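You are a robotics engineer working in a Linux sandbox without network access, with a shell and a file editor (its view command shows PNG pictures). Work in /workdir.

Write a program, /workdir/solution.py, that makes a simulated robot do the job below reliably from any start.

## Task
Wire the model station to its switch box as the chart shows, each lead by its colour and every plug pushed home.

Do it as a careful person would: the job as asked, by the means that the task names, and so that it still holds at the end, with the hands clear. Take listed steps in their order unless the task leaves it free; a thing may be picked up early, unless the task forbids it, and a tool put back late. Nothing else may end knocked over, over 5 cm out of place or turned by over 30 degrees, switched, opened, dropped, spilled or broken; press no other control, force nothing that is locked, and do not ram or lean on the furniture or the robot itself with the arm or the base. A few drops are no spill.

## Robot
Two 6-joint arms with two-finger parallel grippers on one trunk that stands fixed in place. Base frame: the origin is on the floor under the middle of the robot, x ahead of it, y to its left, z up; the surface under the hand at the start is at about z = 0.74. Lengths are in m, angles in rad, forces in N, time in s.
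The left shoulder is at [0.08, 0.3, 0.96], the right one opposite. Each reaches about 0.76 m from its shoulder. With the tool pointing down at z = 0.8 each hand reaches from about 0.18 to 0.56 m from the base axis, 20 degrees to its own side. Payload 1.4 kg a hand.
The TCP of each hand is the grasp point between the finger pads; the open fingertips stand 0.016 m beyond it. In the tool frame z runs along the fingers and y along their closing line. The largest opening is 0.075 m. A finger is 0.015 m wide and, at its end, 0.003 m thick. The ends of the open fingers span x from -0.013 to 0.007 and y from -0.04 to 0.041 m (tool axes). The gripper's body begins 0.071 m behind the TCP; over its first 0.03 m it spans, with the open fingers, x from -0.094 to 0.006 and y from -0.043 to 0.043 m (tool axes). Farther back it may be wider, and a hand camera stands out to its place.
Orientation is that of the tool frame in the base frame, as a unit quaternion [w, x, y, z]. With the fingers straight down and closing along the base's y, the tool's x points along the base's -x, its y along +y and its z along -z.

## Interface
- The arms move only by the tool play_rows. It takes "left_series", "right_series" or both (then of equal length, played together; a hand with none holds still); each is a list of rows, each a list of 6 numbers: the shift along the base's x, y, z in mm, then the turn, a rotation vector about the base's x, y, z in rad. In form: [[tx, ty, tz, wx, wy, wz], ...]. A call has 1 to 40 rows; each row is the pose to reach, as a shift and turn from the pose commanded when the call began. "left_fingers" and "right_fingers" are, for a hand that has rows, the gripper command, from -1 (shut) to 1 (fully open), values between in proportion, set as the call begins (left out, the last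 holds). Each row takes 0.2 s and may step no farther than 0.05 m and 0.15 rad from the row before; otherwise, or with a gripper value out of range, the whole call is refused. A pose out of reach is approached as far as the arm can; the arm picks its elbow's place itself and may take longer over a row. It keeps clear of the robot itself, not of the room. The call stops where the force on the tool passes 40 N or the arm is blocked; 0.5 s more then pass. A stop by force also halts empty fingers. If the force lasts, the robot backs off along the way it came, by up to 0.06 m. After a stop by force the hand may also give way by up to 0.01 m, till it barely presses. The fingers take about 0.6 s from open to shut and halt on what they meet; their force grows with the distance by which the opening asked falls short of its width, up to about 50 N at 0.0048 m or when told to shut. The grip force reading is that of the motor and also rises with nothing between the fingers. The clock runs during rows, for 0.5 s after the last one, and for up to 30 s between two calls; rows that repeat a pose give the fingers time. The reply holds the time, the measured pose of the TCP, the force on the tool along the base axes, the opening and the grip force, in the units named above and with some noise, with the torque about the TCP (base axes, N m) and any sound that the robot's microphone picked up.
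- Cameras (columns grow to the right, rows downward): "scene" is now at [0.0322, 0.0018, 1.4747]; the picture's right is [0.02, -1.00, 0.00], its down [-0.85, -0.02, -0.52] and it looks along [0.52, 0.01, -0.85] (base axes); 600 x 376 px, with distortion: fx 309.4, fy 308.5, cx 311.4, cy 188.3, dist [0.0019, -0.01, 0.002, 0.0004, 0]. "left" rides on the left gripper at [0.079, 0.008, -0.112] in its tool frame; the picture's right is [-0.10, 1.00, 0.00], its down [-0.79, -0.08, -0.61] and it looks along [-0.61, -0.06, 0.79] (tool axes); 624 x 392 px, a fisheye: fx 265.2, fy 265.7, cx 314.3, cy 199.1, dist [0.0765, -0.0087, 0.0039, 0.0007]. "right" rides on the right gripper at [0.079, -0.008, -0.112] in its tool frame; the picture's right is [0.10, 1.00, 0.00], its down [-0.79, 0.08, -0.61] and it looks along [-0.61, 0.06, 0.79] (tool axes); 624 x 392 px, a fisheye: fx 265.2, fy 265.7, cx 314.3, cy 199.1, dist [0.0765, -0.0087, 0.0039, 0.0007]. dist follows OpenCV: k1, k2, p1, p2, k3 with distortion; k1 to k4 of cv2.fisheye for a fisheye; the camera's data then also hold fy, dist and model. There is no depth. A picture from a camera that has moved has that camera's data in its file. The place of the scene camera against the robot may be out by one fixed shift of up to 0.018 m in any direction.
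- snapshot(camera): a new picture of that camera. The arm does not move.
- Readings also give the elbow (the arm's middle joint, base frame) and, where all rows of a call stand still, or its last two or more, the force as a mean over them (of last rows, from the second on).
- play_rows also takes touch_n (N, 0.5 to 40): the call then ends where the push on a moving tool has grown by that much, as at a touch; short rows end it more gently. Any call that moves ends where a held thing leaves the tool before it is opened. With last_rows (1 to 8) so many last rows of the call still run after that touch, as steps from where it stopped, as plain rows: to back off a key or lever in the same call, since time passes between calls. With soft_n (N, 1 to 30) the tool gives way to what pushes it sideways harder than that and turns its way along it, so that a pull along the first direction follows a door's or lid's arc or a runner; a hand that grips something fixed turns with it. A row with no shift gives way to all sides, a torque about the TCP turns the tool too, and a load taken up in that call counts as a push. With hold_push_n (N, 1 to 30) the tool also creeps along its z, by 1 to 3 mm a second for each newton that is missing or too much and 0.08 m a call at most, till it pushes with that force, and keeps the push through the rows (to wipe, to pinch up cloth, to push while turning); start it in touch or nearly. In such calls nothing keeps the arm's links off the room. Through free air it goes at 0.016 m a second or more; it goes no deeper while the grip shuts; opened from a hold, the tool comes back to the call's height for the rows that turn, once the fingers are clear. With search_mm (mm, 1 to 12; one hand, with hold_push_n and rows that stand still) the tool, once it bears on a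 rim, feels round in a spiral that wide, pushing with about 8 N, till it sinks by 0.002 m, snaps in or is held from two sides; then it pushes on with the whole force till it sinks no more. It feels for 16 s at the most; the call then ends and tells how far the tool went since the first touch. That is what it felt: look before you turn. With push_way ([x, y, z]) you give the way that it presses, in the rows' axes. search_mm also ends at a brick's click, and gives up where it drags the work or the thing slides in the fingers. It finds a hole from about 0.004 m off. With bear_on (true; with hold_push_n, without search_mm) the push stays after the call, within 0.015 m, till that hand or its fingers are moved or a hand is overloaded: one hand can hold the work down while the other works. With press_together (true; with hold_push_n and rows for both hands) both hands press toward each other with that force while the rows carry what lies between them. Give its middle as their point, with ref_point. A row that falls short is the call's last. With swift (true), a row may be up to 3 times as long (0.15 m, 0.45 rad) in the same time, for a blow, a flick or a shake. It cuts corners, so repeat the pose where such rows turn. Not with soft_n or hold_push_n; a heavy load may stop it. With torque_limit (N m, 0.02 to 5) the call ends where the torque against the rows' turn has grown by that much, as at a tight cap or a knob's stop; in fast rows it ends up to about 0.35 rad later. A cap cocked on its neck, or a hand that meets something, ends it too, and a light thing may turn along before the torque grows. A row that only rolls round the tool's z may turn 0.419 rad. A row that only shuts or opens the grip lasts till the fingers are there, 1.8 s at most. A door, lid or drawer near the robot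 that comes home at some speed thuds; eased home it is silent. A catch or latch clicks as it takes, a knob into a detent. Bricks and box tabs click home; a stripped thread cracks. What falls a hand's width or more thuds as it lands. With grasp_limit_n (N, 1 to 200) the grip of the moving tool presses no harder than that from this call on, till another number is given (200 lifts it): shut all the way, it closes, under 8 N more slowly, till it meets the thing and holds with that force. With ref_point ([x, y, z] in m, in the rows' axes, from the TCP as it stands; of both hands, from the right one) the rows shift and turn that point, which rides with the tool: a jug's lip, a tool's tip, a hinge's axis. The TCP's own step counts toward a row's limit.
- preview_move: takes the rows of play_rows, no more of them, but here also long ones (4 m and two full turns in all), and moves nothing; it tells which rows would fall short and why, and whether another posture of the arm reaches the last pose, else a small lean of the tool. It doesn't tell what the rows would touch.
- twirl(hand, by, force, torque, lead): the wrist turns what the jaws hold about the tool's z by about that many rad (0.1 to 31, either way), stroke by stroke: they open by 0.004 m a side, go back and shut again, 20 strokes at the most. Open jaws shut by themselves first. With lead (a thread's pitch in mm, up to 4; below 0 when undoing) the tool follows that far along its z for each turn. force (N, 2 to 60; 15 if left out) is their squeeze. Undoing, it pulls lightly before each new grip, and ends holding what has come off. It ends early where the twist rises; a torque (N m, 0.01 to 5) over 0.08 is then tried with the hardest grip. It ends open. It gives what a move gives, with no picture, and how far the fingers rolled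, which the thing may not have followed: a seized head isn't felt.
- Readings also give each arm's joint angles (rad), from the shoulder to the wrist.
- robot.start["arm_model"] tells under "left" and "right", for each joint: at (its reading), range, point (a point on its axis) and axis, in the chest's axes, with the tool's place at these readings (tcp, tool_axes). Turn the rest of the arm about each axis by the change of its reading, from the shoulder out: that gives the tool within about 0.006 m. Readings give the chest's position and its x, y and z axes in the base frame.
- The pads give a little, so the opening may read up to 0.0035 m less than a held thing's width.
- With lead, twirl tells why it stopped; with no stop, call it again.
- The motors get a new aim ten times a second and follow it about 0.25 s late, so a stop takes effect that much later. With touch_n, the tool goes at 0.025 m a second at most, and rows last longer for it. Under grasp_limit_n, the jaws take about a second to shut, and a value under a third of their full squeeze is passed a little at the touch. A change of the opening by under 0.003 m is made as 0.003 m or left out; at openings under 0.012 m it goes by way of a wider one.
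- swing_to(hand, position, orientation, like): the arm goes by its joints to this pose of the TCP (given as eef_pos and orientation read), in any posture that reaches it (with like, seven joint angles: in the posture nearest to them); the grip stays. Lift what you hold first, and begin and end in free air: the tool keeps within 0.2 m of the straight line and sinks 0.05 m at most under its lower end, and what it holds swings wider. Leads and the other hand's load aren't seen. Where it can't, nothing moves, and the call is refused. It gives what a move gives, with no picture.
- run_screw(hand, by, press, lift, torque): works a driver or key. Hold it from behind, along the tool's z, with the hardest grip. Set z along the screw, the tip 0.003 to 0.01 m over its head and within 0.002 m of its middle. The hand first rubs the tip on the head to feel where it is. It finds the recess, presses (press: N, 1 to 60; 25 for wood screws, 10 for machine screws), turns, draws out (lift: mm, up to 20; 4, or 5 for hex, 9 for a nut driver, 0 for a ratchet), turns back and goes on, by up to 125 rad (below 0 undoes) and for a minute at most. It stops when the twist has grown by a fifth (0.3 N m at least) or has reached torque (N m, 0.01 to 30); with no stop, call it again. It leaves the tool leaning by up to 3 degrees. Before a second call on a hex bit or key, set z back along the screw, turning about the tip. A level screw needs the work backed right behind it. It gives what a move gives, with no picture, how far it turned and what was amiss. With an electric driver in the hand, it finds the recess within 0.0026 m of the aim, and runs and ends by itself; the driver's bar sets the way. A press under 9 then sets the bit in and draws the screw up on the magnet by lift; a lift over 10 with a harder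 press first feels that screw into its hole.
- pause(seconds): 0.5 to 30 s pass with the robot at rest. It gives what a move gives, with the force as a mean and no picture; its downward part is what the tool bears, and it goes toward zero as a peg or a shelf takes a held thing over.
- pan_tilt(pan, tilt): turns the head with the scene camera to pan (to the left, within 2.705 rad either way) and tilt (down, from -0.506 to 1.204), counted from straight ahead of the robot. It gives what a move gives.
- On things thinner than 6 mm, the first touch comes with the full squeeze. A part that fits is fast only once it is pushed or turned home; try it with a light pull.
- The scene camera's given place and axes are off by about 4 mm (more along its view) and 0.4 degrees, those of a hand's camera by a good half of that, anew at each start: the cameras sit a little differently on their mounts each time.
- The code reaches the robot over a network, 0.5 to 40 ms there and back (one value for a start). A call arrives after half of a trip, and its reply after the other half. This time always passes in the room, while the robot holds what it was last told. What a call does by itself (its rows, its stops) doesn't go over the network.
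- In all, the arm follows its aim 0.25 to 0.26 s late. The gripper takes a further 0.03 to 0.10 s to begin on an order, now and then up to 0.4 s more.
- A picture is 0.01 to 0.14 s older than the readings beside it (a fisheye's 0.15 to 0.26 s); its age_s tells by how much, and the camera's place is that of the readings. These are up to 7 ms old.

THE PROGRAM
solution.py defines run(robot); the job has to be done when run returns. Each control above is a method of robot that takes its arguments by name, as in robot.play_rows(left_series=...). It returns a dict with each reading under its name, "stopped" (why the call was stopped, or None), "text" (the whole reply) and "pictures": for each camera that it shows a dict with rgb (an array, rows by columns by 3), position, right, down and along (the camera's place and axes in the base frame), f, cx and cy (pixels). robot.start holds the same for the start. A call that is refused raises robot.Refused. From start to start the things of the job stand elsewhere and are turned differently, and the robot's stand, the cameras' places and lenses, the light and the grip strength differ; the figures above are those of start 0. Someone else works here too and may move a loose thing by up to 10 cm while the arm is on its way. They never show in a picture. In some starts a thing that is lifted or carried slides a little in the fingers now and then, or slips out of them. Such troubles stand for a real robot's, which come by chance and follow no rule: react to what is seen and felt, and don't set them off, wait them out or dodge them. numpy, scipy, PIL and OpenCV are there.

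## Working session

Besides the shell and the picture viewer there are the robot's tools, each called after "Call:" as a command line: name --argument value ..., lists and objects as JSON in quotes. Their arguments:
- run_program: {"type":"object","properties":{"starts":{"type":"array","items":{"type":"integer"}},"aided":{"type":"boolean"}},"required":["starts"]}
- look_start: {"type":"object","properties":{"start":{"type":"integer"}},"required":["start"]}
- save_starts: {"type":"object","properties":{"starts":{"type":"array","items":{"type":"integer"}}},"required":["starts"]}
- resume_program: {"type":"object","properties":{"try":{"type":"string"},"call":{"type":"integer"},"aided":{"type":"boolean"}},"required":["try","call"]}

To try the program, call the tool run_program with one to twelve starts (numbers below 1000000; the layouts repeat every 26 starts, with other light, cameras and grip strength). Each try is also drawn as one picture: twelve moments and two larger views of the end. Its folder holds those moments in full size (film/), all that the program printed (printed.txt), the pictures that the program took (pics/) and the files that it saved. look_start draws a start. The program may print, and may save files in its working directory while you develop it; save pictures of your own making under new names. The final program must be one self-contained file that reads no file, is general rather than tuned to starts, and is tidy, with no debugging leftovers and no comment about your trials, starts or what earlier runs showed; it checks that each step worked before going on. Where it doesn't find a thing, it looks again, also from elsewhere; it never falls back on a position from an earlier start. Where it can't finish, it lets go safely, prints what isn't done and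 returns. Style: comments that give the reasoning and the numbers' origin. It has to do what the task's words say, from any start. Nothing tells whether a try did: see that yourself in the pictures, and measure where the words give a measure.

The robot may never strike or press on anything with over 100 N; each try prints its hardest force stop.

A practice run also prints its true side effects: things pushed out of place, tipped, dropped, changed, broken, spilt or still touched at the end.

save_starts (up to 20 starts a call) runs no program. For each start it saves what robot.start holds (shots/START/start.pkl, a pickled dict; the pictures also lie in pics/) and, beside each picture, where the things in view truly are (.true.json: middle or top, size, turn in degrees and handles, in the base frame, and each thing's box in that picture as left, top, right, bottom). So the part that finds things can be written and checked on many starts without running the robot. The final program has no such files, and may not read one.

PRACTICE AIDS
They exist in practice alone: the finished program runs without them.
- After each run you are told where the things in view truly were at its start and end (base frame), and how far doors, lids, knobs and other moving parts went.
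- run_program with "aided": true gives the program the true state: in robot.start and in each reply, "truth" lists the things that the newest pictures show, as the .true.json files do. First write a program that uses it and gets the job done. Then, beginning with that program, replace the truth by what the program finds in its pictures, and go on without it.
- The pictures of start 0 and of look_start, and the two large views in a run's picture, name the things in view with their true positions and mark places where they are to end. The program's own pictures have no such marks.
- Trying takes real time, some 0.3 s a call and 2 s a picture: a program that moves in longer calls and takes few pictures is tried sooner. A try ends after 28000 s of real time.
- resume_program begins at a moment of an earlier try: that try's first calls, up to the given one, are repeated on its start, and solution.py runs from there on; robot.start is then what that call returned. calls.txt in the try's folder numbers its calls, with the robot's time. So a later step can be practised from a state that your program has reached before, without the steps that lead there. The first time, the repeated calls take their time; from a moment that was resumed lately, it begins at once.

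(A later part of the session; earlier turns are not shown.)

```bash
cd /workdir && cat b.sh && wc -l src/*.py && cat src/a_geom.py src/b_arm.py
```

```text
#!/bin/bash
./build.sh src/e_job.py "$@" src/y_dev.py src/z_rec.py
   116 src/a_geom.py
   297 src/b_arm.py
   278 src/c_rig.py
    51 src/cam.py
   226 src/d_plug.py
   684 src/e_job.py
    40 src/exp1.py
    34 src/exp2.py
    14 src/exp3.py
    23 src/exp4.py
    20 src/exp5.py
    25 src/exp6.py
    17 src/exp7.py
    54 src/kin.py
   105 src/units.py
   111 src/x1.py
    24 src/y_dev.py
     5 src/y_dev0.py
    30 src/z_rec.py
  2154 total
import cv2
import numpy as np

TABLE = 0.74
UP = np.array([0.0, 0.0, 1.0])
rad = np.radians


# ---------------------------------------------------------------- geometry

def unit(v):
    v = np.asarray(v, float)
    return v / np.linalg.norm(v, axis=-1, keepdims=True)


def rotm(vector):
    return cv2.Rodrigues(np.array(vector, float).reshape(3, 1))[0]


def rotv(matrix):
    return cv2.Rodrigues(np.array(matrix, float))[0].ravel()


def squared_up(columns):
    """The rotation nearest to three rounded axes."""
    u, _, vt = np.linalg.svd(np.array(columns, float).T)
    return u @ vt


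def wrap(angle):
    return (angle + np.pi) % (2 * np.pi) - np.pi


def heading(yaw, pitch=0.0):
    yaw, pitch = np.broadcast_arrays(yaw, pitch)
    return np.stack([np.cos(yaw) * np.cos(pitch), np.sin(yaw) * np.cos(pitch), np.sin(pitch)], -1)


def tool_axes(yaw, tilt, lean=0.0):
    """Fingers down, tilted toward the heading yaw and then leant about that heading."""
    return rotm([0, 0, yaw]) @ rotm([lean, 0, 0]) @ rotm([0, -tilt, 0]) @ np.diag([-1.0, 1.0, -1.0])


def lattice(origin, across, down, nx, ny):
    return origin + np.arange(nx)[None, :, None] * across + np.arange(ny)[:, None, None] * down


def likeness(a, b):
    """Normalised correlation of two patches."""
    a, b = (x.reshape(-1, x.shape[2] if x.ndim == 3 else 1) for x in (a, b))
    a, b = a - a.mean(0), b - b.mean(0)
    return float((a * b).sum() / np.sqrt((a * a).sum() * (b * b).sum() + 1e-9))


def vertex(three):
    """Offset of a parabola's top from the middle one of three samples."""
    bend = 2 * three[1] - three[0] - three[2]
    return 0.5 * (three[2] - three[0]) / bend if bend > 1e-9 else 0.0


class View:
    """A picture with its camera model; p and R are the camera's place and axes."""

    def __init__(self, picture):
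        self.rgb = np.asarray(picture["rgb"], np.float32)
        # Red and blue are enough to tell gold, white, green and black apart.
        self.tone = np.ascontiguousarray(self.rgb[..., ::2])
        self.given_p = np.array(picture["position"], float)
        self.given_R = squared_up([picture["right"], picture["down"], picture["along"]])
        self.p, self.R = self.given_p, self.given_R
        self.f = np.array([picture["f"], picture.get("fy", picture["f"])])
        self.c = np.array([picture["cx"], picture["cy"]])
        self.k = np.array(picture.get("dist", np.zeros(5)), float)
        self.fisheye = picture.get("model") == "fisheye"
        self.free = np.ones(self.rgb.shape[:2], np.uint8)  # pixels that the robot does not cover
        if self.fisheye:
            rows, cols = np.indices(self.free.shape)
            self.free[np.hypot(cols - self.c[0], rows - self.c[1]) > 1.19 * self.f[0]] = 0  # black beyond the lens
        self.maps = {}

    def project(self, points):
        x, y, z = np.moveaxis((np.asarray(points, float) - self.p) @ self.R, -1, 0)
        k = self.k
        if self.fisheye:
            r = np.hypot(x, y) + 1e-12
            t = np.minimum(np.arctan2(r, z), 1.6)
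            t2 = t * t
            s = t * (1 + t2 * (k[0] + t2 * (k[1] + t2 * (k[2] + t2 * k[3])))) / r
            return np.stack([x * s, y * s], -1) * self.f + self.c
        z = np.maximum(z, 0.6 * np.hypot(x, y) + 1e-9)  # the lens model folds back far outside the picture
        x, y = x / z, y / z
        r2 = x * x + y * y
        s = 1 + r2 * (k[0] + r2 * (k[1] + r2 * k[4]))
        return np.stack([x * s + 2 * k[2] * x * y + k[3] * (r2 + 2 * x * x),
                         y * s + k[2] * (r2 + 2 * y * y) + 2 * k[3] * x * y], -1) * self.f + self.c

    @staticmethod
    def pick(image, uv):
        uv = np.asarray(uv, np.float32)
        grid = uv.reshape(-1, uv.shape[-2] if uv.ndim > 2 else 1, 2)
        values = cv2.remap(image, grid, None, cv2.INTER_LINEAR)
        return values.reshape(uv.shape[:-1] + image.shape[2:])

    def sample(self, image, points):
        return self.pick(image, self.project(points))

    def sees(self, points):
        return self.sample(self.free, points) > 0

    def cover(self, corners, margin):
        """Marks the outline of a convex solid, grown by margin pixels, as hidden."""
        hull = cv2.convexHull(np.round(self.project(corners)).astype(np.int32))
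        cv2.fillConvexPoly(self.free, hull, 0)
        if margin:
            cv2.polylines(self.free, [hull], True, 0, 2 * margin)


# ---------------------------------------------------------------- arms

JOINTS = [0, 1, 3, 4, 5, 6]  # the model's third joint is a dummy
# N m/rad: the slope of the torque reading over the lag behind the command, pressing on a fixed thing.
STIFFNESS = np.array([80.0, 80.0, 80.0, 10.0, 10.0, 10.0])
# rad per N m that the joints bend beyond their motors: what the readings move while a plug stands in its socket.
BENDING = np.array([0.0018, 0.0004, 0.0003, 0.004, 0.004, 0.0])
# Corners of one finger in the tool frame: x, thickness, z (measured in side views).
FINGER = np.array([[0.0065, 0.002, 0.015], [-0.004, 0.002, 0.015], [0.007, 0.007, -0.008],
                   [-0.021, 0.007, -0.008], [0.008, 0.030, -0.058], [-0.064, 0.030, -0.058]])
# The gripper's body, and last the hand's camera and its bracket, which count as balls of 30 mm radius.
HAND = np.array([[x, y, z] for x in (-0.094, 0.006) for y in (-0.043, 0, 0.043) for z in (-0.071, -0.11)]
                + [[0.079, 0, -0.112], [0.04, 0, -0.12]])


class Setback(Exception):
    """A step did not work; the job goes on by looking again."""


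class Chain:
    """Kinematics of one arm."""

    def __init__(self, model, chest):
        self.at = np.array(model["at"])[JOINTS]
        self.low, self.high = np.array(model["range"])[JOINTS].T
        self.points = np.array(model["point"])[JOINTS] + chest
        self.axes = unit(np.array(model["axis"])[JOINTS])
        self.tcp = np.array(model["tcp"]) + chest
        self.tool = squared_up(model["tool_axes"])
        self.hand = np.linalg.norm(self.tcp - self.points[3])  # from the wrist to the TCP

    def frames(self, q):
        """The tool's place and axes, and a point on and the direction of each joint's axis."""
        R, t, points, axes = np.eye(3), np.zeros(3), [], []
        for point, axis, angle in zip(self.points, self.axes, q - self.at):
            points.append(R @ point + t)
            axes.append(R @ axis)
            R = R @ rotm(axis * angle)
            t = points[-1] - R @ point
        return R @ self.tcp + t, R @ self.tool, np.array(points), np.array(axes)

    def pose(self, q):
        return self.frames(q)[:2]

    def jacobian(self, q, at):
        _, _, points, axes = self.frames(q)
        return np.vstack([np.cross(axes, at - points).T, axes.T])

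    def weight_torques(self, q):
        """Gravity's torque on each joint, for a rough guess of the links' masses (kg)."""
        p, R, points, axes = self.frames(q)
        links = [(1.0, points[1:3].mean(0)), (0.9, points[2:4].mean(0)), (0.4, points[3:5].mean(0)),
                 (0.4, points[5]), (0.7, p - 0.12 * R[:, 2])]
        torques = np.zeros(6)
        for n, (mass, middle) in enumerate(links, 2):
            torques[:n] += (np.cross(middle - points[:n], -9.8 * mass * UP) * axes[:n]).sum(1)
        return torques

    def solve(self, p, R, q=None):
        """Joint angles for a tool pose, elbow up, whatever the joints' limits; None if out of reach."""
        if np.linalg.norm(p - self.hand * R[:, 2] - self.points[0]) > 0.6:  # far beyond upper arm and forearm
            return None
        if q is None:
            swing = np.arctan2(*(p - self.hand * R[:, 2] - self.points[0])[1::-1])
            roll = wrap(np.arctan2(-R[0, 1], R[1, 1]) - swing)
            q = np.array([swing * self.axes[0, 2], 0.6, 1.4, 0.6, 1.57, -roll * self.axes[0, 2]])
        for _ in range(25):
            at, turned, points, axes = self.frames(q)
            miss = np.r_[p - at, 0.2 * rotv(R @ turned.T)]  # 0.2 m, the hand's length, weighs turn against shift
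            if np.abs(miss).max() < 3e-5:
                return q
            J = np.vstack([np.cross(axes, at - points).T, 0.2 * axes.T])
            step = np.linalg.solve(J.T @ J + 2e-5 * np.eye(6), J.T @ miss)
            q = q + step * min(1.0, 0.5 / np.abs(step).max())
            q[2] = max(q[2], 0.05)
        return None

    def room(self, q):
        """rad left to the nearest joint limit; an elbow under 0.3 rad counts as stretched out."""
        return min((q - self.low).min(), (self.high - q).min(), q[2] - 0.3)


class Arm:
    """Moves one arm in terms of where its hand truly is."""

    # Unknowns per arm and their spread: joint zeros (rad), sag (rad per N m), camera mount (m, rad).
    MEAN = np.r_[np.zeros(6), 0, 0.002, 0, 0.009, 0.006, 0, np.zeros(6)]
    SPREAD = np.r_[[0.03] * 6, 1e-5, 0.002, 0.002, 0.01, 0.01, 0.01, [0.0025] * 3, [0.004] * 3]

    def __init__(self, robot, side):
        self.robot, self.side = robot, side
        self.sign = 1 if side == "left" else -1
        self.chain = Chain(robot.start["arm_model"][side], np.array(robot.start["chest position"]))
        self.errors = self.MEAN.copy()
        self.rest = (np.zeros(3), np.eye(3))  # what the newest picture showed beyond the model
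        self.read(robot.start)
        self.command = self.q.copy()
        self.lead = np.zeros(6)  # by which the command makes up for friction
        self.bend = np.zeros(6)  # of the joints under the present push
        self.sounds = ""

    def read(self, reply):
        w, *xyz = unit(reply[self.side + "_orientation"])
        R = rotm(unit(xyz) * 2 * np.arctan2(np.linalg.norm(xyz), w))
        # The pose reads finer than the joint angles do.
        rough = np.array(reply[self.side + "_joint angles"])[JOINTS]
        fine = self.chain.solve(np.array(reply[self.side + "_eef_pos"]), R, rough)
        self.q = rough if fine is None else fine
        self.gap = reply[self.side + "_finger_gap"]
        self.force = np.array(reply[self.side + "_force"])
        self.reply = reply

    def offsets(self, q):
        return self.errors[:6] + self.errors[6:12] * self.chain.weight_torques(q)

    def pose(self, q=None):
        q = self.q - self.bend if q is None else q
        p, R = self.chain.pose(q + self.offsets(q))
        shift, turn = self.rest
        return turn @ p + shift, turn @ R

    def angles(self, p, R, near=None):
        """Motor angles that truly bring the tool to this pose, or None."""
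        shift, turn = self.rest
        q = self.chain.solve(turn.T @ (p - shift), turn.T @ R, near)
        return None if q is None else q - self.offsets(q - self.errors[:6])

    def hull(self, pose, gap):
        """Points on the hand, the fingers' first, and how far it reaches around each."""
        p, R = pose
        fingers = np.vstack(self.fingers(pose, gap))
        points = np.vstack([fingers, (fingers + np.roll(fingers, 2, 0)) / 2, HAND @ R.T + p])
        return points, np.r_[np.zeros(len(points) - 2), 0.03, 0.03]

    def spare(self, q, gap=0.028):
        """How far the hand stays off the robot's own body, both truly and by the readings, which the robot goes by.

        The plate and the shoulders on it are as large as preview_move takes them to be.
        """
        points, radii = map(np.concatenate, zip(self.hull(self.chain.pose(q), gap), self.hull(self.pose(q), gap)))
        x, y, z = points.T
        plate = np.linalg.norm(np.maximum([x - 0.16, np.abs(y) - 0.41, z - 0.848], 0), axis=0)
        shoulder = np.linalg.norm(np.maximum([np.hypot(x - 0.06, np.abs(y) - 0.3) - 0.06, z - 1.0], 0), axis=0)
        return (np.minimum(plate, shoulder) - radii).min()

    def room(self, p, R, gap=0.028):
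        """rad left to the joints' limits, with 0.1 m of room to the robot's body counted as one; -1 out of reach."""
        q = self.angles(p, R)
        return -1.0 if q is None else min(self.chain.room(q), self.spare(q, gap) / 0.1)

    def torques(self, q, force, at):
        """What the joints must give for the hand to exert just this force at a point."""
        return self.chain.jacobian(q, at)[:3].T @ force

    def play(self, commands, opening=None, step=0.04, hold=1, **options):
        """Runs the joints through these commands, step m a row at most. False if the robot stopped it."""
        path, last = [], self.command
        for q in commands:
            n = 1
            while True:
                qs = [last + (q - last) * k / n for k in range(n + 1)]
                poses = [self.chain.pose(x) for x in qs]
                # 0.13 rad leaves a margin to the 0.15 rad that a row may turn.
                excess = max(max(np.linalg.norm(b[0] - a[0]) / step, np.linalg.norm(rotv(b[1] @ a[1].T)) / 0.13)
                             for a, b in zip(poses, poses[1:]))
                if excess <= 1:
                    break
                n = int(np.ceil(n * excess))
            path += list(zip(qs[1:], poses[1:]))
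            last = q
        path += path[-1:] * hold
        if opening is not None:
            options[self.side + "_fingers"] = float(np.clip(2 * opening / 0.075 - 1, -1, 1))
        while path:
            p0, R0 = self.chain.pose(self.command)
            # Rotation vectors stay unambiguous while a call turns by well under half a turn.
            count = next((k for k, (_, (_, R)) in enumerate(path[:40]) if np.trace(R @ R0.T) < -0.5), 40)
            part, path = path[:count], path[count:]
            rows = [np.r_[1000 * (p - p0), rotv(R @ R0.T)].round(5).tolist() for _, (p, R) in part]
            self.read(self.robot.play_rows(**{self.side + "_series": rows}, **options))
            self.sounds += "".join(self.reply["text"].partition("heard")[2].splitlines()[:1])
            TRACE(self, part[-1][0])
            if self.reply["stopped"] or "out of reach" in self.reply["text"]:
                self.command, self.bend = self.q.copy(), np.zeros(6)
                return False
            self.command = part[-1][0]
        return True

    def move(self, commands, **options):
        """A move through free air, which nothing should stop or hold back."""
        self.bend = np.zeros(6)
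        if not self.play(commands, **options):
            raise Setback("the arm was stopped")
        self.lead = np.clip(0.7 * (self.command - self.q), -0.02, 0.02)

    def lag(self):
        return np.linalg.norm(self.chain.pose(self.command)[0] - self.chain.pose(self.q)[0])

    def grip(self, opening):
        self.play([self.command], opening=opening, hold=5)  # 1.2 s: the fingers may begin 0.5 s late

    def path(self, poses):
        """Commands that lead through tool poses on straight lines."""
        p0, R0 = self.pose()
        q, commands = self.q, []
        for p, R in poses:
            end = self.angles(p, R)
            if end is None:
                raise Setback("out of reach")
            n = int(np.ceil(np.linalg.norm(p - p0) / 0.04))
            start, turn = q, rotv(R @ R0.T)
            for k in np.arange(1, n) / n:
                # The turn follows the joints, so that the wrist goes round the way it can.
                between = start + (end - start) * k
                q = self.angles(p0 + (p - p0) * k, self.pose(between)[1], between)
                commands.append(between if q is None or self.chain.room(q) < 0 else q)
            commands.append(end)
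            q, p0, R0 = end, p, R
        return commands

    def go(self, poses, **options):
        self.move(self.path(poses), **options)

    def near(self, p, R):
        q = self.angles(p, R, self.q)
        if q is None:
            raise Setback("out of reach")
        return q

    def step(self, p, R):
        """A small move. Friction stops the joints short, so the command learns to lead by most of what is missed."""
        goal, lead = self.near(p, R), self.lead
        self.move([goal + lead], step=0.012)
        self.lead = np.clip(lead + 0.7 * (goal - self.q), -0.02, 0.02)

    def settle(self, p, R, within=0.0008):
        for _ in range(5):
            self.step(p, R)
            if np.linalg.norm(self.pose()[0] - p) < within:
                break

    def press(self, p, R, force, at, step=0.008):
        """Builds up a force, acting at the tool's point at, in a pose that is already in touch.

        Commanding the tool deeper would fold the soft wrist; each joint is given just its own share instead.
        """
        q = self.near(p, R)
        torques = self.torques(q, force, p + R @ at)
        self.bend = BENDING * torques
        return self.play([q + self.lead + torques / STIFFNESS + self.bend], step=step, hold=2)

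    def strength(self, q, way, at):
        """The hardest push in N, up to 30. The robot takes an arm that lags by 0.2 m for blocked."""
        give = self.torques(q, way, at) * (1 / STIFFNESS + BENDING)
        here = self.chain.pose(q)[0]
        return next((force for force in range(30, 0, -1) if self.chain.room(q + force * give) > 0.03
                     and np.linalg.norm(self.chain.pose(q + force * give)[0] - here) < 0.182), 0)

    def fingers(self, pose=None, gap=None):
        """The corners of both fingers in the base frame."""
        p, R = pose or self.pose()
        half = (self.gap if gap is None else gap) / 2
        corners = np.vstack([FINGER * [1, 0, 1], FINGER]) + [0, half, 0]
        return [(corners * [1, s, 1]) @ R.T + p for s in (1, -1)]

    def place(self, view):
        """Puts a picture's camera where the model of the arm's errors says it is."""
        p0, R0 = self.chain.pose(self.q)
        p, R = self.pose()
        view.p = p + R @ (R0.T @ (view.given_p - p0) + self.errors[12:15])
        view.R = R @ rotm(self.errors[15:]) @ R0.T @ view.given_R

    def pin(self, view):
        """The reverse: takes the hand to be where a tracked picture says."""
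        p, R = view.p, view.R
        self.rest = (np.zeros(3), np.eye(3))
        self.place(view)
        turn = R @ view.R.T
        self.rest = (p - turn @ view.p, turn)
        view.p, view.R = p, R

    def sensitivity(self, view):
        """Shift and turn of the camera for a change in each unknown."""
        J = self.chain.jacobian(self.q + self.offsets(self.q), view.p)
        return np.hstack([J, J * self.chain.weight_torques(self.q), np.kron(np.eye(2), self.pose()[1])])

    def snapshot(self):
        view = View(self.robot.snapshot(camera=self.side)["pictures"][self.side])
        self.place(view)
        for finger in self.fingers():
            view.cover(finger, 2)
        # The gripper's body fills the middle of the picture's bottom.
        rows, cols = view.free.shape
        view.free[int(0.74 * rows):, int(0.2 * cols):int(0.8 * cols)] = 0
        return view
```

```bash
cd /workdir && cat src/e_job.py
```

```text
# ---------------------------------------------------------------- the job

# The chart: each lead's socket on the box and on the station, counted from the left and from 0.
WIRING = {"red": (0, 1), "yellow": (1, 0), "green": (2, 4), "blue": (3, 2), "orange": (4, 6), "black": (5, 3),
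          "purple": (6, 5)}
TILT = rad(35)  # more would put the hand's camera on the table, less the fingers' sloping front on the socket
PAD = np.array([0.001, 0.0, 0.011])  # the middle of the pads at a lying plug's height, in the tool frame
CORD = 0.27  # m from a plug's tail to its twin's
# Where a plug can be held: place ahead of its nose, and radius there. Pin and cord serve to draw it out of a heap.
PARTS = {"body": (-BODY / 2, RADIUS), "pin": (0.009, 0.002), "cord": (-BODY - CONE - 0.005, 0.002)}
WIDE, NARROW = 0.008, 0.0045  # room to each side between the open fingers; a plug is placed to about 2 mm
RELAY = 6  # what it costs to lay a plug down and take it again; a fair grip costs under 1


class Grip:
    """How a hand takes a plug: its tilt, its lean, its heading against the plug's, and by which part."""

    def __init__(self, arm, tilt, lean=0.0, skew=0.0, part="body", margin=WIDE):
        self.arm, self.tilt, self.lean, self.skew, self.part, self.margin = arm, tilt, lean, skew, part, margin
        self.reversed = abs(skew) > np.pi / 2
        # A skewed plug needs more room between the fingers.
        self.opening = 2 * (PARTS[part][1] + margin) + 0.02 * abs(np.sin(skew))

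    def pose(self, plug):
        """With the pads around the part and the lowest fingertip on what the plug lies on."""
        R = tool_axes(plug.yaw + self.skew, self.tilt, self.lean)
        p = plug.at(PARTS[self.part][0]) - R @ PAD
        p[2] += plug.middle[2] - RADIUS - np.vstack(self.arm.fingers((p, R), self.opening))[:, 2].min()
        return p, R

    def held(self):
        """The plug in the tool frame, if it is taken by its body as meant."""
        axis = np.array([-np.cos(self.tilt), 0, np.sin(self.tilt)])
        return Plug(PAD + axis * BODY / 2, axis)


def crowding(view, plug, part, margin):
    """The cost of what lies where the fingers would land and sweep: about 12 for a cord right across."""
    along, radius = PARTS[part]
    across = np.linspace(radius + 0.003, radius + margin + 0.004, 6)
    points = (plug.at(along + np.linspace(-0.009, 0.007, 9))[:, None]
              + np.r_[across, -across][:, None] * unit(np.cross(UP, plug.axis)))
    # Seen at a slant, the plug itself covers some of these places.
    beside = np.abs((points - plug.nose) @ unit(np.cross(plug.axis, plug.middle - view.p))) > radius + 0.0025
    share = np.where(view.sees(points) & beside, view.sample(view.clutter, points), 0.03).mean()
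    return float(np.clip(60 * (share - 0.015), 0, 12))


class Socket:
    """A held plug before its socket; places are those of the pin's tip: depth behind the face, aside, higher."""

    def __init__(self, arm, held, target, R):
        self.arm, self.held, self.target, self.R = arm, held, target, R
        side = unit(np.cross(UP, target.axis))
        self.axes = np.array([target.axis, side, UP])

    def pose(self, depth, aside=0.0, higher=0.0, nod=0.0):
        R = rotm(nod * self.axes[1]) @ self.R
        return self.target.nose + np.array([depth, aside, higher]) @ self.axes - R @ self.held.at(PIN), R

    def tip(self):
        return self.axes @ (self.held.moved(*self.arm.pose()).at(PIN) - self.target.nose)

    def press(self, force, *place):
        if not self.arm.press(*self.pose(*place), force * self.target.axis, self.held.at(PIN)):
            raise Setback("the arm was stopped")
        if np.abs(self.tip() - place[:3]).max() > 0.012:
            self.arm.step(*self.pose(-0.01, *place[1:3]))
            raise Setback("the plug does not meet the face where it should")


class Job:
    def __init__(self, robot):
        self.robot = robot
        self.arms = [Arm(robot, "left"), Arm(robot, "right")]
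        self.rig = Rig(self.arms)
        self.units = (self.rig.box, self.rig.station)
        self.seated = set()  # of (colour, 0 for the box or 1 for the station)
        self.loose = {colour: [] for colour in WIRING}  # where free plugs were last seen
        self.lost_at = {}  # where to begin looking for a plug that is not in that list
        self.failures = []  # of (place, part) where a grip came to nothing
        self.handled = 0  # counts the times that leads were moved, after which what was seen is stale
        self.tints, self.parked = {}, set()
        self.ground = lattice(np.array([0.1, -0.75, TABLE]), np.array([0.003, 0, 0]), np.array([0, 0.003, 0]), 250, 500)
        self.litter = np.full(self.ground.shape[:2], 0.5, np.float32)  # 0 is bare table, 1 anything else

    def home(self, colour, end):
        """The plug as it sits when it is pushed home."""
        return Plug(self.units[end].socket(WIRING[colour][end]), heading(self.units[end].pose[2]))

    def open_ends(self, colour):
        return [end for end in (0, 1) if (colour, end) not in self.seated]

    def anchor(self, colour):
        """Where the cord is held by a plug that is already home, or None."""
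        return next((self.home(colour, end).at(-BODY - CONE) for end in (0, 1) if (colour, end) in self.seated), None)

    # ------------------------------------------------------------ moving

    def clearance(self, arm, p, R, gap=0.028):
        """How near the hand comes to anything but the table under its fingertips."""
        fingers = np.vstack(arm.fingers((p, R), gap))
        fingers = np.vstack([fingers, (fingers + np.roll(fingers, 2, 0)) / 2])
        body = np.array([[x, y, z] for x in (-0.094, 0.006) for y in (-0.043, 0, 0.043) for z in (-0.071, -0.11)])
        camera = np.array([[0.079, 0.008 * arm.sign, -0.112], [0.04, 0, -0.12]])
        points = np.vstack([fingers, np.vstack([body, camera]) @ R.T + p])
        radius = np.r_[np.zeros(len(points) - 2), 0.027, 0.027]
        gaps = [self.rig.distance(points) - radius, (points[:, 2] - TABLE - radius)[len(fingers):]]
        for place in self.seated:
            line = self.home(*place).at(-np.linspace(0, BODY + CONE, 5))
            gaps.append(np.linalg.norm(points[:, None] - line, axis=-1).min(1) - radius - RADIUS)
        return min(gap.min() for gap in gaps)

    def park(self, arm):
        """Out to its own side, where it hides nothing and leaves the other arm room."""
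        if arm not in self.parked:
            self.travel(arm, np.array([0.27, 0.45 * arm.sign, 1.0]), tool_axes(0, 0))
            self.parked.add(arm)

    def route(self, arm, p, R, over, via):
        """Up, across at the lowest height that clears the rig, and down."""
        arm.rest = (np.zeros(3), np.eye(3))
        p0, R0 = arm.pose()
        goal = arm.angles(p, R)
        if goal is None:
            raise Setback("out of reach")
        stops = via + [p]
        for height in TABLE + np.arange(over, 0.28, 0.03):
            poses = [(np.r_[at[:2], max(at[2], height)], arm.pose(arm.q + (goal - arm.q) * k / (len(stops) - 1))[1])
                     for k, at in enumerate(stops)]
            poses = [(p0 + 0.02 * UP, R0)] * bool(p0[2] < height - 0.03) + poses
            commands = arm.path([pose for pose in poses if arm.room(*pose) > 0] + [(p, R)])
            # Only the way across is checked: both ends were chosen with the clearance that they can have.
            if all(self.clearance(arm, *pose) > 0.015 for pose in map(arm.pose, commands)
                   if min(np.linalg.norm((pose[0] - end)[:2]) for end in (p0, p)) > 0.015):
                break
        return commands

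    def travel(self, arm, p, R, **options):
        other = self.arms[arm is self.arms[0]]
        if arm in self.parked and other not in self.parked:
            self.park(other)
        self.parked.discard(arm)
        arm.move(self.route(arm, p, R, 0.09, [arm.pose()[0]]), hold=2, **options)

    def carry(self, grip, colour, p, R, over):
        """Travels with a plug, a few centimetres at a time, so that a slip or a snag is noticed at once."""
        arm, anchor = grip.arm, self.anchor(colour)
        via = [arm.pose()[0]]
        if anchor is not None and np.linalg.norm(anchor - via[0]) > CORD - 0.06:
            via[0] = via[0] + 0.03 * unit(anchor - via[0])  # a stretched cord leaves no length for rising
        start, end = self.rig.box.local(via[0]), self.rig.box.local(p)
        if start[0] > -0.04 and abs(start[1]) > 0.17 and abs(end[1]) < abs(start[1]) - 0.05 and end[0] < 0:
            via.append(self.rig.box.world([-0.09, start[1], 0.05]))  # keeps what trails off the box's corner
        trail = [arm.command] * 2
        for command in self.route(arm, p, R, over, via):
            arm.move([command], hold=0, step=0.03)
            self.lost_at[colour] = arm.pose()[0]
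            self.check_grip(grip)
            # Free, the hand rests up to 12 mm off its command; 22 mm is a pull of about 8 N.
            if arm.lag() > 0.022:
                arm.move(trail[:-3:-1], step=0.02)
                raise Setback("the cord is caught")
            trail.append(command)

    # ------------------------------------------------------------ seeing

    def look(self, arm, learn=True):
        view = arm.snapshot()
        view.tracked = self.rig.track(arm, view, learn=learn)
        tint = table_colour(view, self.rig)
        self.tints[arm] = self.tints[arm] if tint is None else tint
        even_out(view, self.tints[arm])
        SEEN(self, arm, view)
        return view

    def calibrate(self):
        """Finds the rig with the head, then shows it to each hand's camera from several sides."""
        for arm in self.arms:
            arm.go([(np.array([0.27, 0.45 * arm.sign, 1.0]), tool_axes(0, 0))], opening=0.028)
            self.parked.add(arm)
        for pan, tilt in ((0, 1.0), (0, 0.85), (0.25, 1.0), (-0.25, 1.0)):
            self.robot.pan_tilt(pan=pan, tilt=tilt)
            pose, score = self.rig.locate(View(self.robot.snapshot(camera="scene")["pictures"]["scene"]))
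            NOTE("rig", pose, score)
            if score > 0.6:
                break
        else:
            raise Setback("the station is not in sight")
        self.rig.set(pose)
        # Places against the box and the hand's heading and tilt; the first ones show both rows of sockets whole.
        stands = [(-0.02, 0.02, 0.15, 0, 33), (-0.04, 0.10, 0.12, -15, 33), (-0.05, 0.0, 0.09, 0, 35),
                  (0.02, 0.08, 0.10, 10, 33), (0.02, 0.17, 0.13, -45, 25), (-0.06, 0.2, 0.11, -50, 15)]
        for arm in self.arms:
            good = 0
            for x, y, z, yaw, tilt in stands * 2:
                p, R = self.rig.box.world([x, y * arm.sign, z]), tool_axes(rad(yaw * arm.sign), rad(tilt))
                if good < len(stands) and arm.room(p, R) > 0.05:
                    self.travel(arm, p, R)
                    view = arm.snapshot()
                    if (self.rig.track if good else self.rig.lock)(arm, view):
                        good += 1
                        self.rig.gather(view)
                        tint = table_colour(view, self.rig)
                        self.tints[arm] = self.tints.get(arm) if tint is None else tint
                    NOTE("cal", arm.side, good, getattr(view, "fit", None))
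            if good < 3:
                raise Setback(f"the {arm.side} camera does not find the sockets")
        self.rig.learn()

    def in_sight(self, view, points, steepness, distance):
        rays = view.p - points
        length = np.linalg.norm(rays, axis=-1)
        return ((rays[..., 2] > np.sin(rad(steepness)) * length) & (length < distance) & view.sees(points)
                & ~self.rig.hides(view, points))

    def spot(self, view, colours, around, size):
        """Brings the list of free plugs up to date from a picture of the table around a point."""
        cell = 0.002
        points = lattice(np.r_[around[:2] - size / 2, LYING], np.array([cell, 0, 0]), np.array([0, cell, 0]),
                         *[int(size / cell)] * 2)
        # Flatter than 25 degrees or farther than 0.4 m, a plug is too few pixels to judge.
        useful = self.in_sight(view, points, 25, 0.4)

        def judged(plug):
            """Seen well enough to trust what lies beside it, or that it is gone."""
            off = np.abs(plug.middle - around)[:2].max()
            ends = plug.at(np.array([0.004, -BODY - 0.004]))
            return off < 0.03 or off < size / 2 - 0.02 and self.in_sight(view, ends, 48, 0.35).all()

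        for colour in colours:
            anchor, plugs = self.anchor(colour), []
            for plug in spot_plugs(view, colour, points, useful):
                # A plug in a socket looks like one that lies behind it on the table.
                plugged = any(plug.axis @ home.axis > 0.97
                              and np.linalg.norm(np.cross(plug.middle - view.p, unit(home.middle - view.p))) < 0.014
                              for home in (self.home(colour, 0), self.home(colour, 1)))
                on_rig = self.rig.hides(view, plug.at(np.linspace(-BODY, 0, 3))).any()
                if not plugged and not on_rig and (anchor is None or np.linalg.norm(plug.middle - anchor) < CORD + 0.06):
                    plug.crowding = {(part, margin): crowding(view, plug, part, margin)
                                     for part in PARTS for margin in (WIDE, NARROW)}
                    plug.seen = self.handled if judged(plug) else -1
                    plugs.append(plug)
            NOTE("spot", colour, [(plug.middle, round(np.degrees(plug.yaw)), round(plug.score, 2), plug.seen, round(plug.crowding["body", WIDE], 1)) for plug in plugs])
            old = [plug for plug in self.loose[colour] if not judged(plug)]
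            self.loose[colour] = []
            for plug in sorted(plugs + old, key=lambda plug: (plug.seen < self.handled, plug in old, -plug.score)):
                if all(np.linalg.norm(plug.middle - other.middle) > 0.011 + 0.008 * (plug.seen != other.seen)
                       for other in self.loose[colour]):
                    self.loose[colour].append(plug)
            del self.loose[colour][3:]

    def litter_at(self, points):
        return float(View.pick(self.litter, (points - self.ground[0, 0])[..., :2] / 0.003).mean())

    def overlook(self, spot, turn=0):
        """A picture from above a point with the nearer hand, whose heading can be turned to see round a cord."""
        arms = sorted(self.arms, key=lambda arm: -arm.sign * spot[1] - 0.1 * (arm not in self.parked))
        for tilt in rad([0, 12, 25, 38]):
            for arm in arms:
                for yaw in rad((np.array([-20, 10, -50]) - turn) * arm.sign):
                    R = tool_axes(yaw, tilt)
                    # The part of the picture that the fingers leave free lies about 15 degrees ahead of the tool.
                    p = spot - 0.24 * heading(yaw, tilt + rad(15 - 90)) - R @ [0.079, 0, -0.112]
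< truncated lines 267-398 >
        axis = unit(np.cross(R[:, 1], UP))
        axis *= np.sign(axis @ plug.axis)
        held = Plug(plug.middle + axis * BODY / 2, axis).seen_from(p, R)
        held.nose[1] = 0
        self.check_grip(grip)
        arm.go([(p + 0.025 * UP, R)], step=0.015)
        self.check_grip(grip)
        NOTE("held", held.nose, held.axis, arm.gap)
        return held

    @staticmethod
    def check_grip(grip):
        # The 12 mm body reads 10.8 mm in the soft pads; its tail or a cord reads far less, a cord beside it more.
        least, most = (0.0097, 0.0122) if grip.part == "body" else (0.001, 0.0122)
        if not least < grip.arm.gap < most:
            raise Setback(f"the fingers do not hold the plug by its {grip.part} ({grip.arm.gap} m)")

    def let_go(self, arm):
        """Opens the fingers a little and lifts them straight off."""
        arm.grip(max(0.022, arm.gap + 0.008))
        p, R = arm.pose()
        rise = next((h for h in (0.04, 0.02) if arm.room(p + h * UP, R) > 0), 0.0)
        arm.go([(p + rise * UP - (0.04 - rise) * R[:, 2], R)], step=0.02)

    def lay_down(self, grip, colour):
        """Lays the held plug on bare table, in front of the box or beside it, where a better grip can be taken."""
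        arm, anchor, ends = grip.arm, self.anchor(colour), self.open_ends(colour)
        target, here = self.home(colour, ends[0]), arm.pose()[0]
        upright = Grip(arm, grip.tilt, 0, np.pi * grip.reversed, grip.part)
        options = []
        # The top reaches 0.13 m or more before the box.
        for x in np.arange(-0.1, 0.07, 0.02):
            for y in np.arange(-0.36, 0.37, 0.03):
                for yaw in rad(np.arange(-120, 121, 30)):
                    plug = Plug(self.rig.box.world([x, y, RADIUS]) + heading(yaw) * BODY / 2, heading(yaw))
                    line = plug.at(np.arange(-0.048, 0.025, 0.006))
                    if self.rig.distance(line).min() > 0.02 and (
                            anchor is None or np.linalg.norm(plug.at(-BODY - CONE) - anchor) < CORD - 0.07):
                        litter = self.litter_at(line[:, None] + np.arange(-0.024, 0.025, 0.004)[:, None] * heading(yaw + np.pi / 2))
                        options.append((30 * litter + 3 * np.linalg.norm(plug.nose - here) + 0.4 * abs(yaw)
                                        + 3 * np.linalg.norm(plug.nose - target.nose) + 3 * self.in_the_way(colour, plug)
                                        + sum(np.linalg.norm(place - plug.middle) < 0.04 for place, _ in self.failures), plug))
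        possible = []
        for cost, plug in sorted(options, key=lambda option: option[0]):
            if possible and (cost > min(option[0] for option in possible) or len(possible) > 150):
                break
            p, R = upright.pose(plug)
            if min(arm.room(p, R), arm.room(p + 0.06 * UP, R)) > 0.05 and self.clearance(arm, p, R) > 0.01:
                possible.append((cost + min(self.choose_grip(plug, target, 2.5)[0] + 0.3, 12), plug, p, R))
        if not possible:
            raise Setback("no place to lay the plug down")
        cost, plug, p, R = min(possible, key=lambda option: option[0])
        NOTE("lay", plug.middle, np.degrees(plug.yaw), cost)
        self.carry(grip, colour, p + 0.02 * UP, R, 0.06)
        self.look(arm)
        for height in (0.012, 0.005, 0):
            arm.step(p + height * UP, R)
        self.let_go(arm)
        self.lost_at[colour] = plug.middle

    def set_down(self, arm):
        """The last resort with something in the fingers: lowers it as far as there is room, and lets go."""
        p, R = arm.pose()
        if arm.gap > 0.001:
            for drop in np.arange(p[2] - TABLE - 0.02, 0, -0.01):
                if all(arm.room(p - h * UP, R) > 0 and self.clearance(arm, p - h * UP, R) > 0.006 for h in (drop, drop / 2)):
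                    arm.go([(p - drop * UP, R)], step=0.02)
                    break
        self.let_go(arm)

    def feel_plug(self, socket, aside):
        """Learns where the held plug's pin truly is, by a touch on the face beside the socket and a picture."""
        arm, target = socket.arm, socket.target
        for depth in (-0.014, -0.008, -0.003, 0.002):
            arm.step(*socket.pose(depth, aside))
        socket.press(5, 0.002, aside, 0)
        NOTE("touch", socket.tip() * 1000, arm.force)
        rest = arm.rest
        view = self.look(arm, learn=False)
        seen = find_nose(view, socket.held.moved(*arm.pose()), 0.006)
        # The picture gives the nose's direction; the touch puts it one pin's length before the face.
        ray = seen.nose - view.p
        seen.nose = view.p + ray * ((target.at(-PIN) - view.p) @ target.axis) / (ray @ target.axis)
        NOTE("nose", socket.held.nose, seen.seen_from(*arm.pose()).nose, seen.score, view.tracked, self.truth(socket.colour))
        socket.held, arm.rest = seen.seen_from(*arm.pose()), rest
        HELD(self, arm, view, socket.colour, socket.held, "touch")
        face = socket.tip()[0]
        arm.go([socket.pose(-0.01, aside)], step=0.008)
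        return face

    def find_hole(self, grip, socket, face):
        """Pokes where the hole most likely is, ruling out each place where the pin meets the face."""
        arm = socket.arm
        places = np.stack(np.meshgrid(*[np.arange(-0.006, 0.0061, 0.0005)] * 2), -1)
        # The pin is placed to about 1.3 mm, now and then worse, and less well in height.
        spread = ((places / [0.0011, 0.0015]) ** 2).sum(-1)
        belief = np.exp(-spread / 2) + 0.05 * np.exp(-spread / 12)
        for poke in range(10):
            aim = places.reshape(-1, 2)[cv2.GaussianBlur(belief, (0, 0), 2).argmax()]
            for depth in (-0.008, -0.0065, -0.005):
                arm.step(*socket.pose(depth, *aim))
            self.check_grip(grip)
            if not poke:
                HELD(self, arm, self.look(arm), socket.colour, socket.held, "aim")
            for depth in (-0.004, -0.0028, -0.0016, -0.0004):
                arm.step(*socket.pose(depth, *aim))
            lead, landed = arm.lead, socket.tip()
            arm.step(*socket.pose(0.0015, *aim))
            arm.lead = lead
            socket.press(5, 0.002, *aim)
            first = socket.tip()
            if socket.tip()[0] > face + 0.001:
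                socket.press(8, socket.tip()[0] + 0.002, *socket.tip()[1:])
            NOTE("poke", aim * 1000, landed * 1000, first * 1000, socket.tip() * 1000, face * 1000, arm.force)
            if socket.tip()[0] > face + 0.004:
                return
            # The hole's funnel would have caught the pin within 1.4 mm.
            belief *= 1 - 0.9 * np.exp(-(np.linalg.norm(places - landed[1:], axis=-1) / 0.0014) ** 4)
            arm.go([socket.pose(-0.012, *aim)], step=0.008)
        raise Setback("the pin does not find the hole")

    def take_hold(self, arm, target, depth):
        """Grips a plug afresh that stands in its socket, which lets it line itself up with the hole."""
        grip = Grip(arm, TILT)
        socket = Socket(arm, grip.held(), target, self.socket_axes(arm, grip.held(), target))
        arm.grip(0.02)
        arm.settle(*socket.pose(depth))
        arm.grip(0)
        self.check_grip(grip)
        socket.held = Plug(target.at(depth - PIN), target.axis).seen_from(*arm.pose())
        return socket

    def push_home(self, socket):
        """Pushes ever harder until the plug snaps. A plug that is held askew jams, so it is gripped afresh between."""
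        arm = socket.arm
        # Beyond 22 N the wrist would lag so far that the robot takes itself for blocked.
        for forces, nod in (((11, 14), 0), ((8, 12, 16, 19, 22), 0), ((10, 16, 22), 2), ((10, 16, 22), -2)):
            centre = socket.tip()[1:]
            for force in forces:
                if "snap" not in arm.sounds:
                    socket.press(force, min(socket.tip()[0] + 0.002, PIN + 0.001), *centre, rad(nod) * force / 22)
                    NOTE("push", force, socket.tip() * 1000, arm.force, arm.sounds)
            arm.move([arm.near(*socket.pose(min(socket.tip()[0], PIN) + 0.002, *centre)) + arm.lead], step=0.015, hold=2)
            depth = socket.tip()[0]
            NOTE("eased", socket.tip() * 1000, arm.gap, arm.sounds)
            # The catch begins 5 mm before home and lets no plug rest in its last millimetre.
            if "snap" in arm.sounds or depth > PIN - 0.001 and forces[-1] == 22:
                return
            socket = self.take_hold(arm, socket.target, min(depth, PIN - 0.002))
        arm.go([socket.pose(-0.015)], step=0.005)
        raise Setback("the plug does not snap home")

    def insert(self, grip, colour, held):
        arm, end = grip.arm, self.open_ends(colour)[0]
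        target = self.home(colour, end)
        R = self.socket_axes(arm, held, target)
        if R is None:
            raise Setback("the socket is out of this grip's reach")
        socket = Socket(arm, held, target, R)
        socket.colour = colour
        # 15 mm aside, the plug's rim shows against the plain face and not against the gold ring.
        aside = 0.015 * (arm.sign if (3 - WIRING[colour][end]) * arm.sign < 3 else -arm.sign)
        self.carry(grip, colour, *socket.pose(-0.022, aside), 0.085 + 0.02 * end)
        self.look(arm)
        socket.target = self.home(colour, end)
        arm.sounds = ""
        self.find_hole(grip, socket, self.feel_plug(socket, aside))
        self.push_home(socket)
        self.let_go(arm)
        self.seated.add((colour, end))

    def reseat(self, colour, end, out):
        """Pushes a plug home that stands out of its socket."""
        target = self.home(colour, end)
        for arm in sorted(self.arms, key=lambda arm: -arm.sign * target.nose[1]):
            held = Grip(arm, TILT).held()
            R = self.socket_axes(arm, held, target)
            if R is not None:
                p, _ = Socket(arm, held, target, R).pose(PIN - out)
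                self.travel(arm, p + 0.03 * UP, R, opening=0.024)
                self.look(arm)
                for height in (0.022, 0.016, 0.01, 0.004):
                    arm.step(p + height * UP, R)
                arm.sounds = ""
                try:
                    self.push_home(self.take_hold(arm, self.home(colour, end), PIN - out))
                finally:
                    self.let_go(arm)
                self.seated.add((colour, end))
                return

    def handle(self, colour, plug, grip, direct):
        """A plug goes into its socket, or to a better place."""
        arm = grip.arm
        NOTE("grip", colour, self.open_ends(colour), arm.side, grip.part, grip.margin, np.degrees([grip.tilt, grip.lean, grip.skew]), direct, plug.middle, [round(c) for c in plug.crowding.values()])
        try:
            held = self.pick(colour, plug, grip)
            twins, self.loose[colour] = self.loose[colour], []
            if direct:
                try:
                    self.insert(grip, colour, held)
                    # The twin has been dragged along as far as the cord made it.
                    anchor = self.anchor(colour)
                    away = (twins[0] if twins else plug).middle - anchor
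                    self.lost_at[colour] = anchor + away * min(1, (CORD - 0.02) / np.linalg.norm(away))
                    return
                except Setback as setback:
                    self.report(colour, setback)
                    self.failures.append((plug.middle, grip.part))
                    self.check_grip(grip)
            self.lay_down(grip, colour)
        except Setback:
            self.failures.append((plug.middle, grip.part))
            if arm.gap < grip.opening - 0.004:
                self.set_down(arm)
            raise

    def report(self, colour, setback):
        print(f"!{len(self.robot.calls)} {colour}: {setback}")

    def recover(self, colour, turn):
        """Looks for a plug that is neither home nor in the list."""
        self.search(colour, turn)
        if not self.loose[colour]:
            end = self.open_ends(colour)[0]
            out = self.standing_out(self.overlook(self.home(colour, end).middle, turn), colour, end)
            if out is None:
                raise Setback("no free plug in sight")
            self.reseat(colour, end, max(out, 0))

    def inspect(self):
        """Looks at every plug that is taken to be home, and strikes those that are not."""
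        outs = {place: [] for place in self.seated}
        for turn in (0, 45, -25):
            for place in sorted(outs, key=lambda place: self.home(*place).nose[1]):
                if not any(out < 0.0015 for out in outs[place]):
                    middle = self.home(*place).middle
                    view = self.overlook(middle, turn)
                    for other in outs:
                        if np.linalg.norm(self.home(*other).middle - middle) < 0.12:
                            out = self.standing_out(view, *other)
                            outs[other] += [] if out is None else [out]
        for place, seen in outs.items():
            if not any(out < 0.0015 for out in seen):
                self.report(place[0], f"not seen home at end {place[1]} {seen}")
                self.seated.remove(place)
                self.lost_at[place[0]] = self.home(*place).middle
                if seen:
                    self.reseat(*place, float(np.median(seen)))

    def run(self):
        self.calibrate()
        self.search()
        setbacks = dict.fromkeys(WIRING, 0)
        for _ in range(150):
            todo = [colour for colour in WIRING if self.open_ends(colour) and setbacks[colour] < 8]
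            if not todo:
                self.inspect()
                break
            try:
                missing = [colour for colour in todo if not self.loose[colour] and setbacks[colour] <= min(map(setbacks.get, todo)) + 1]
                if missing:
                    colour = missing[0]
                    self.recover(colour, 40 * (setbacks[colour] % 2))
                    continue
                options = [(*self.plan(colour, plug), colour, plug) for colour in todo for plug in self.loose[colour]]
                cost, grip, direct, colour, plug = min(options, key=lambda option: option[0] + setbacks[option[3]])
                if grip is None:
                    self.loose[colour] = []
                    raise Setback("the plug cannot be reached")
                if plug.seen < self.handled:
                    plug.seen = self.handled
                    self.survey(plug.middle)
                else:
                    NOTE("options", [(o[3], round(o[0], 1)) for o in options])
                    self.handle(colour, plug, grip, direct)
            except Setback as setback:
                setbacks[colour] += 1
                self.report(colour, setback)
        for arm in self.arms:
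            self.park(arm)
        print("!seated", len(self.seated), self.handled, sum(setbacks.values()))


def run(robot):
    Job(robot).run()
```

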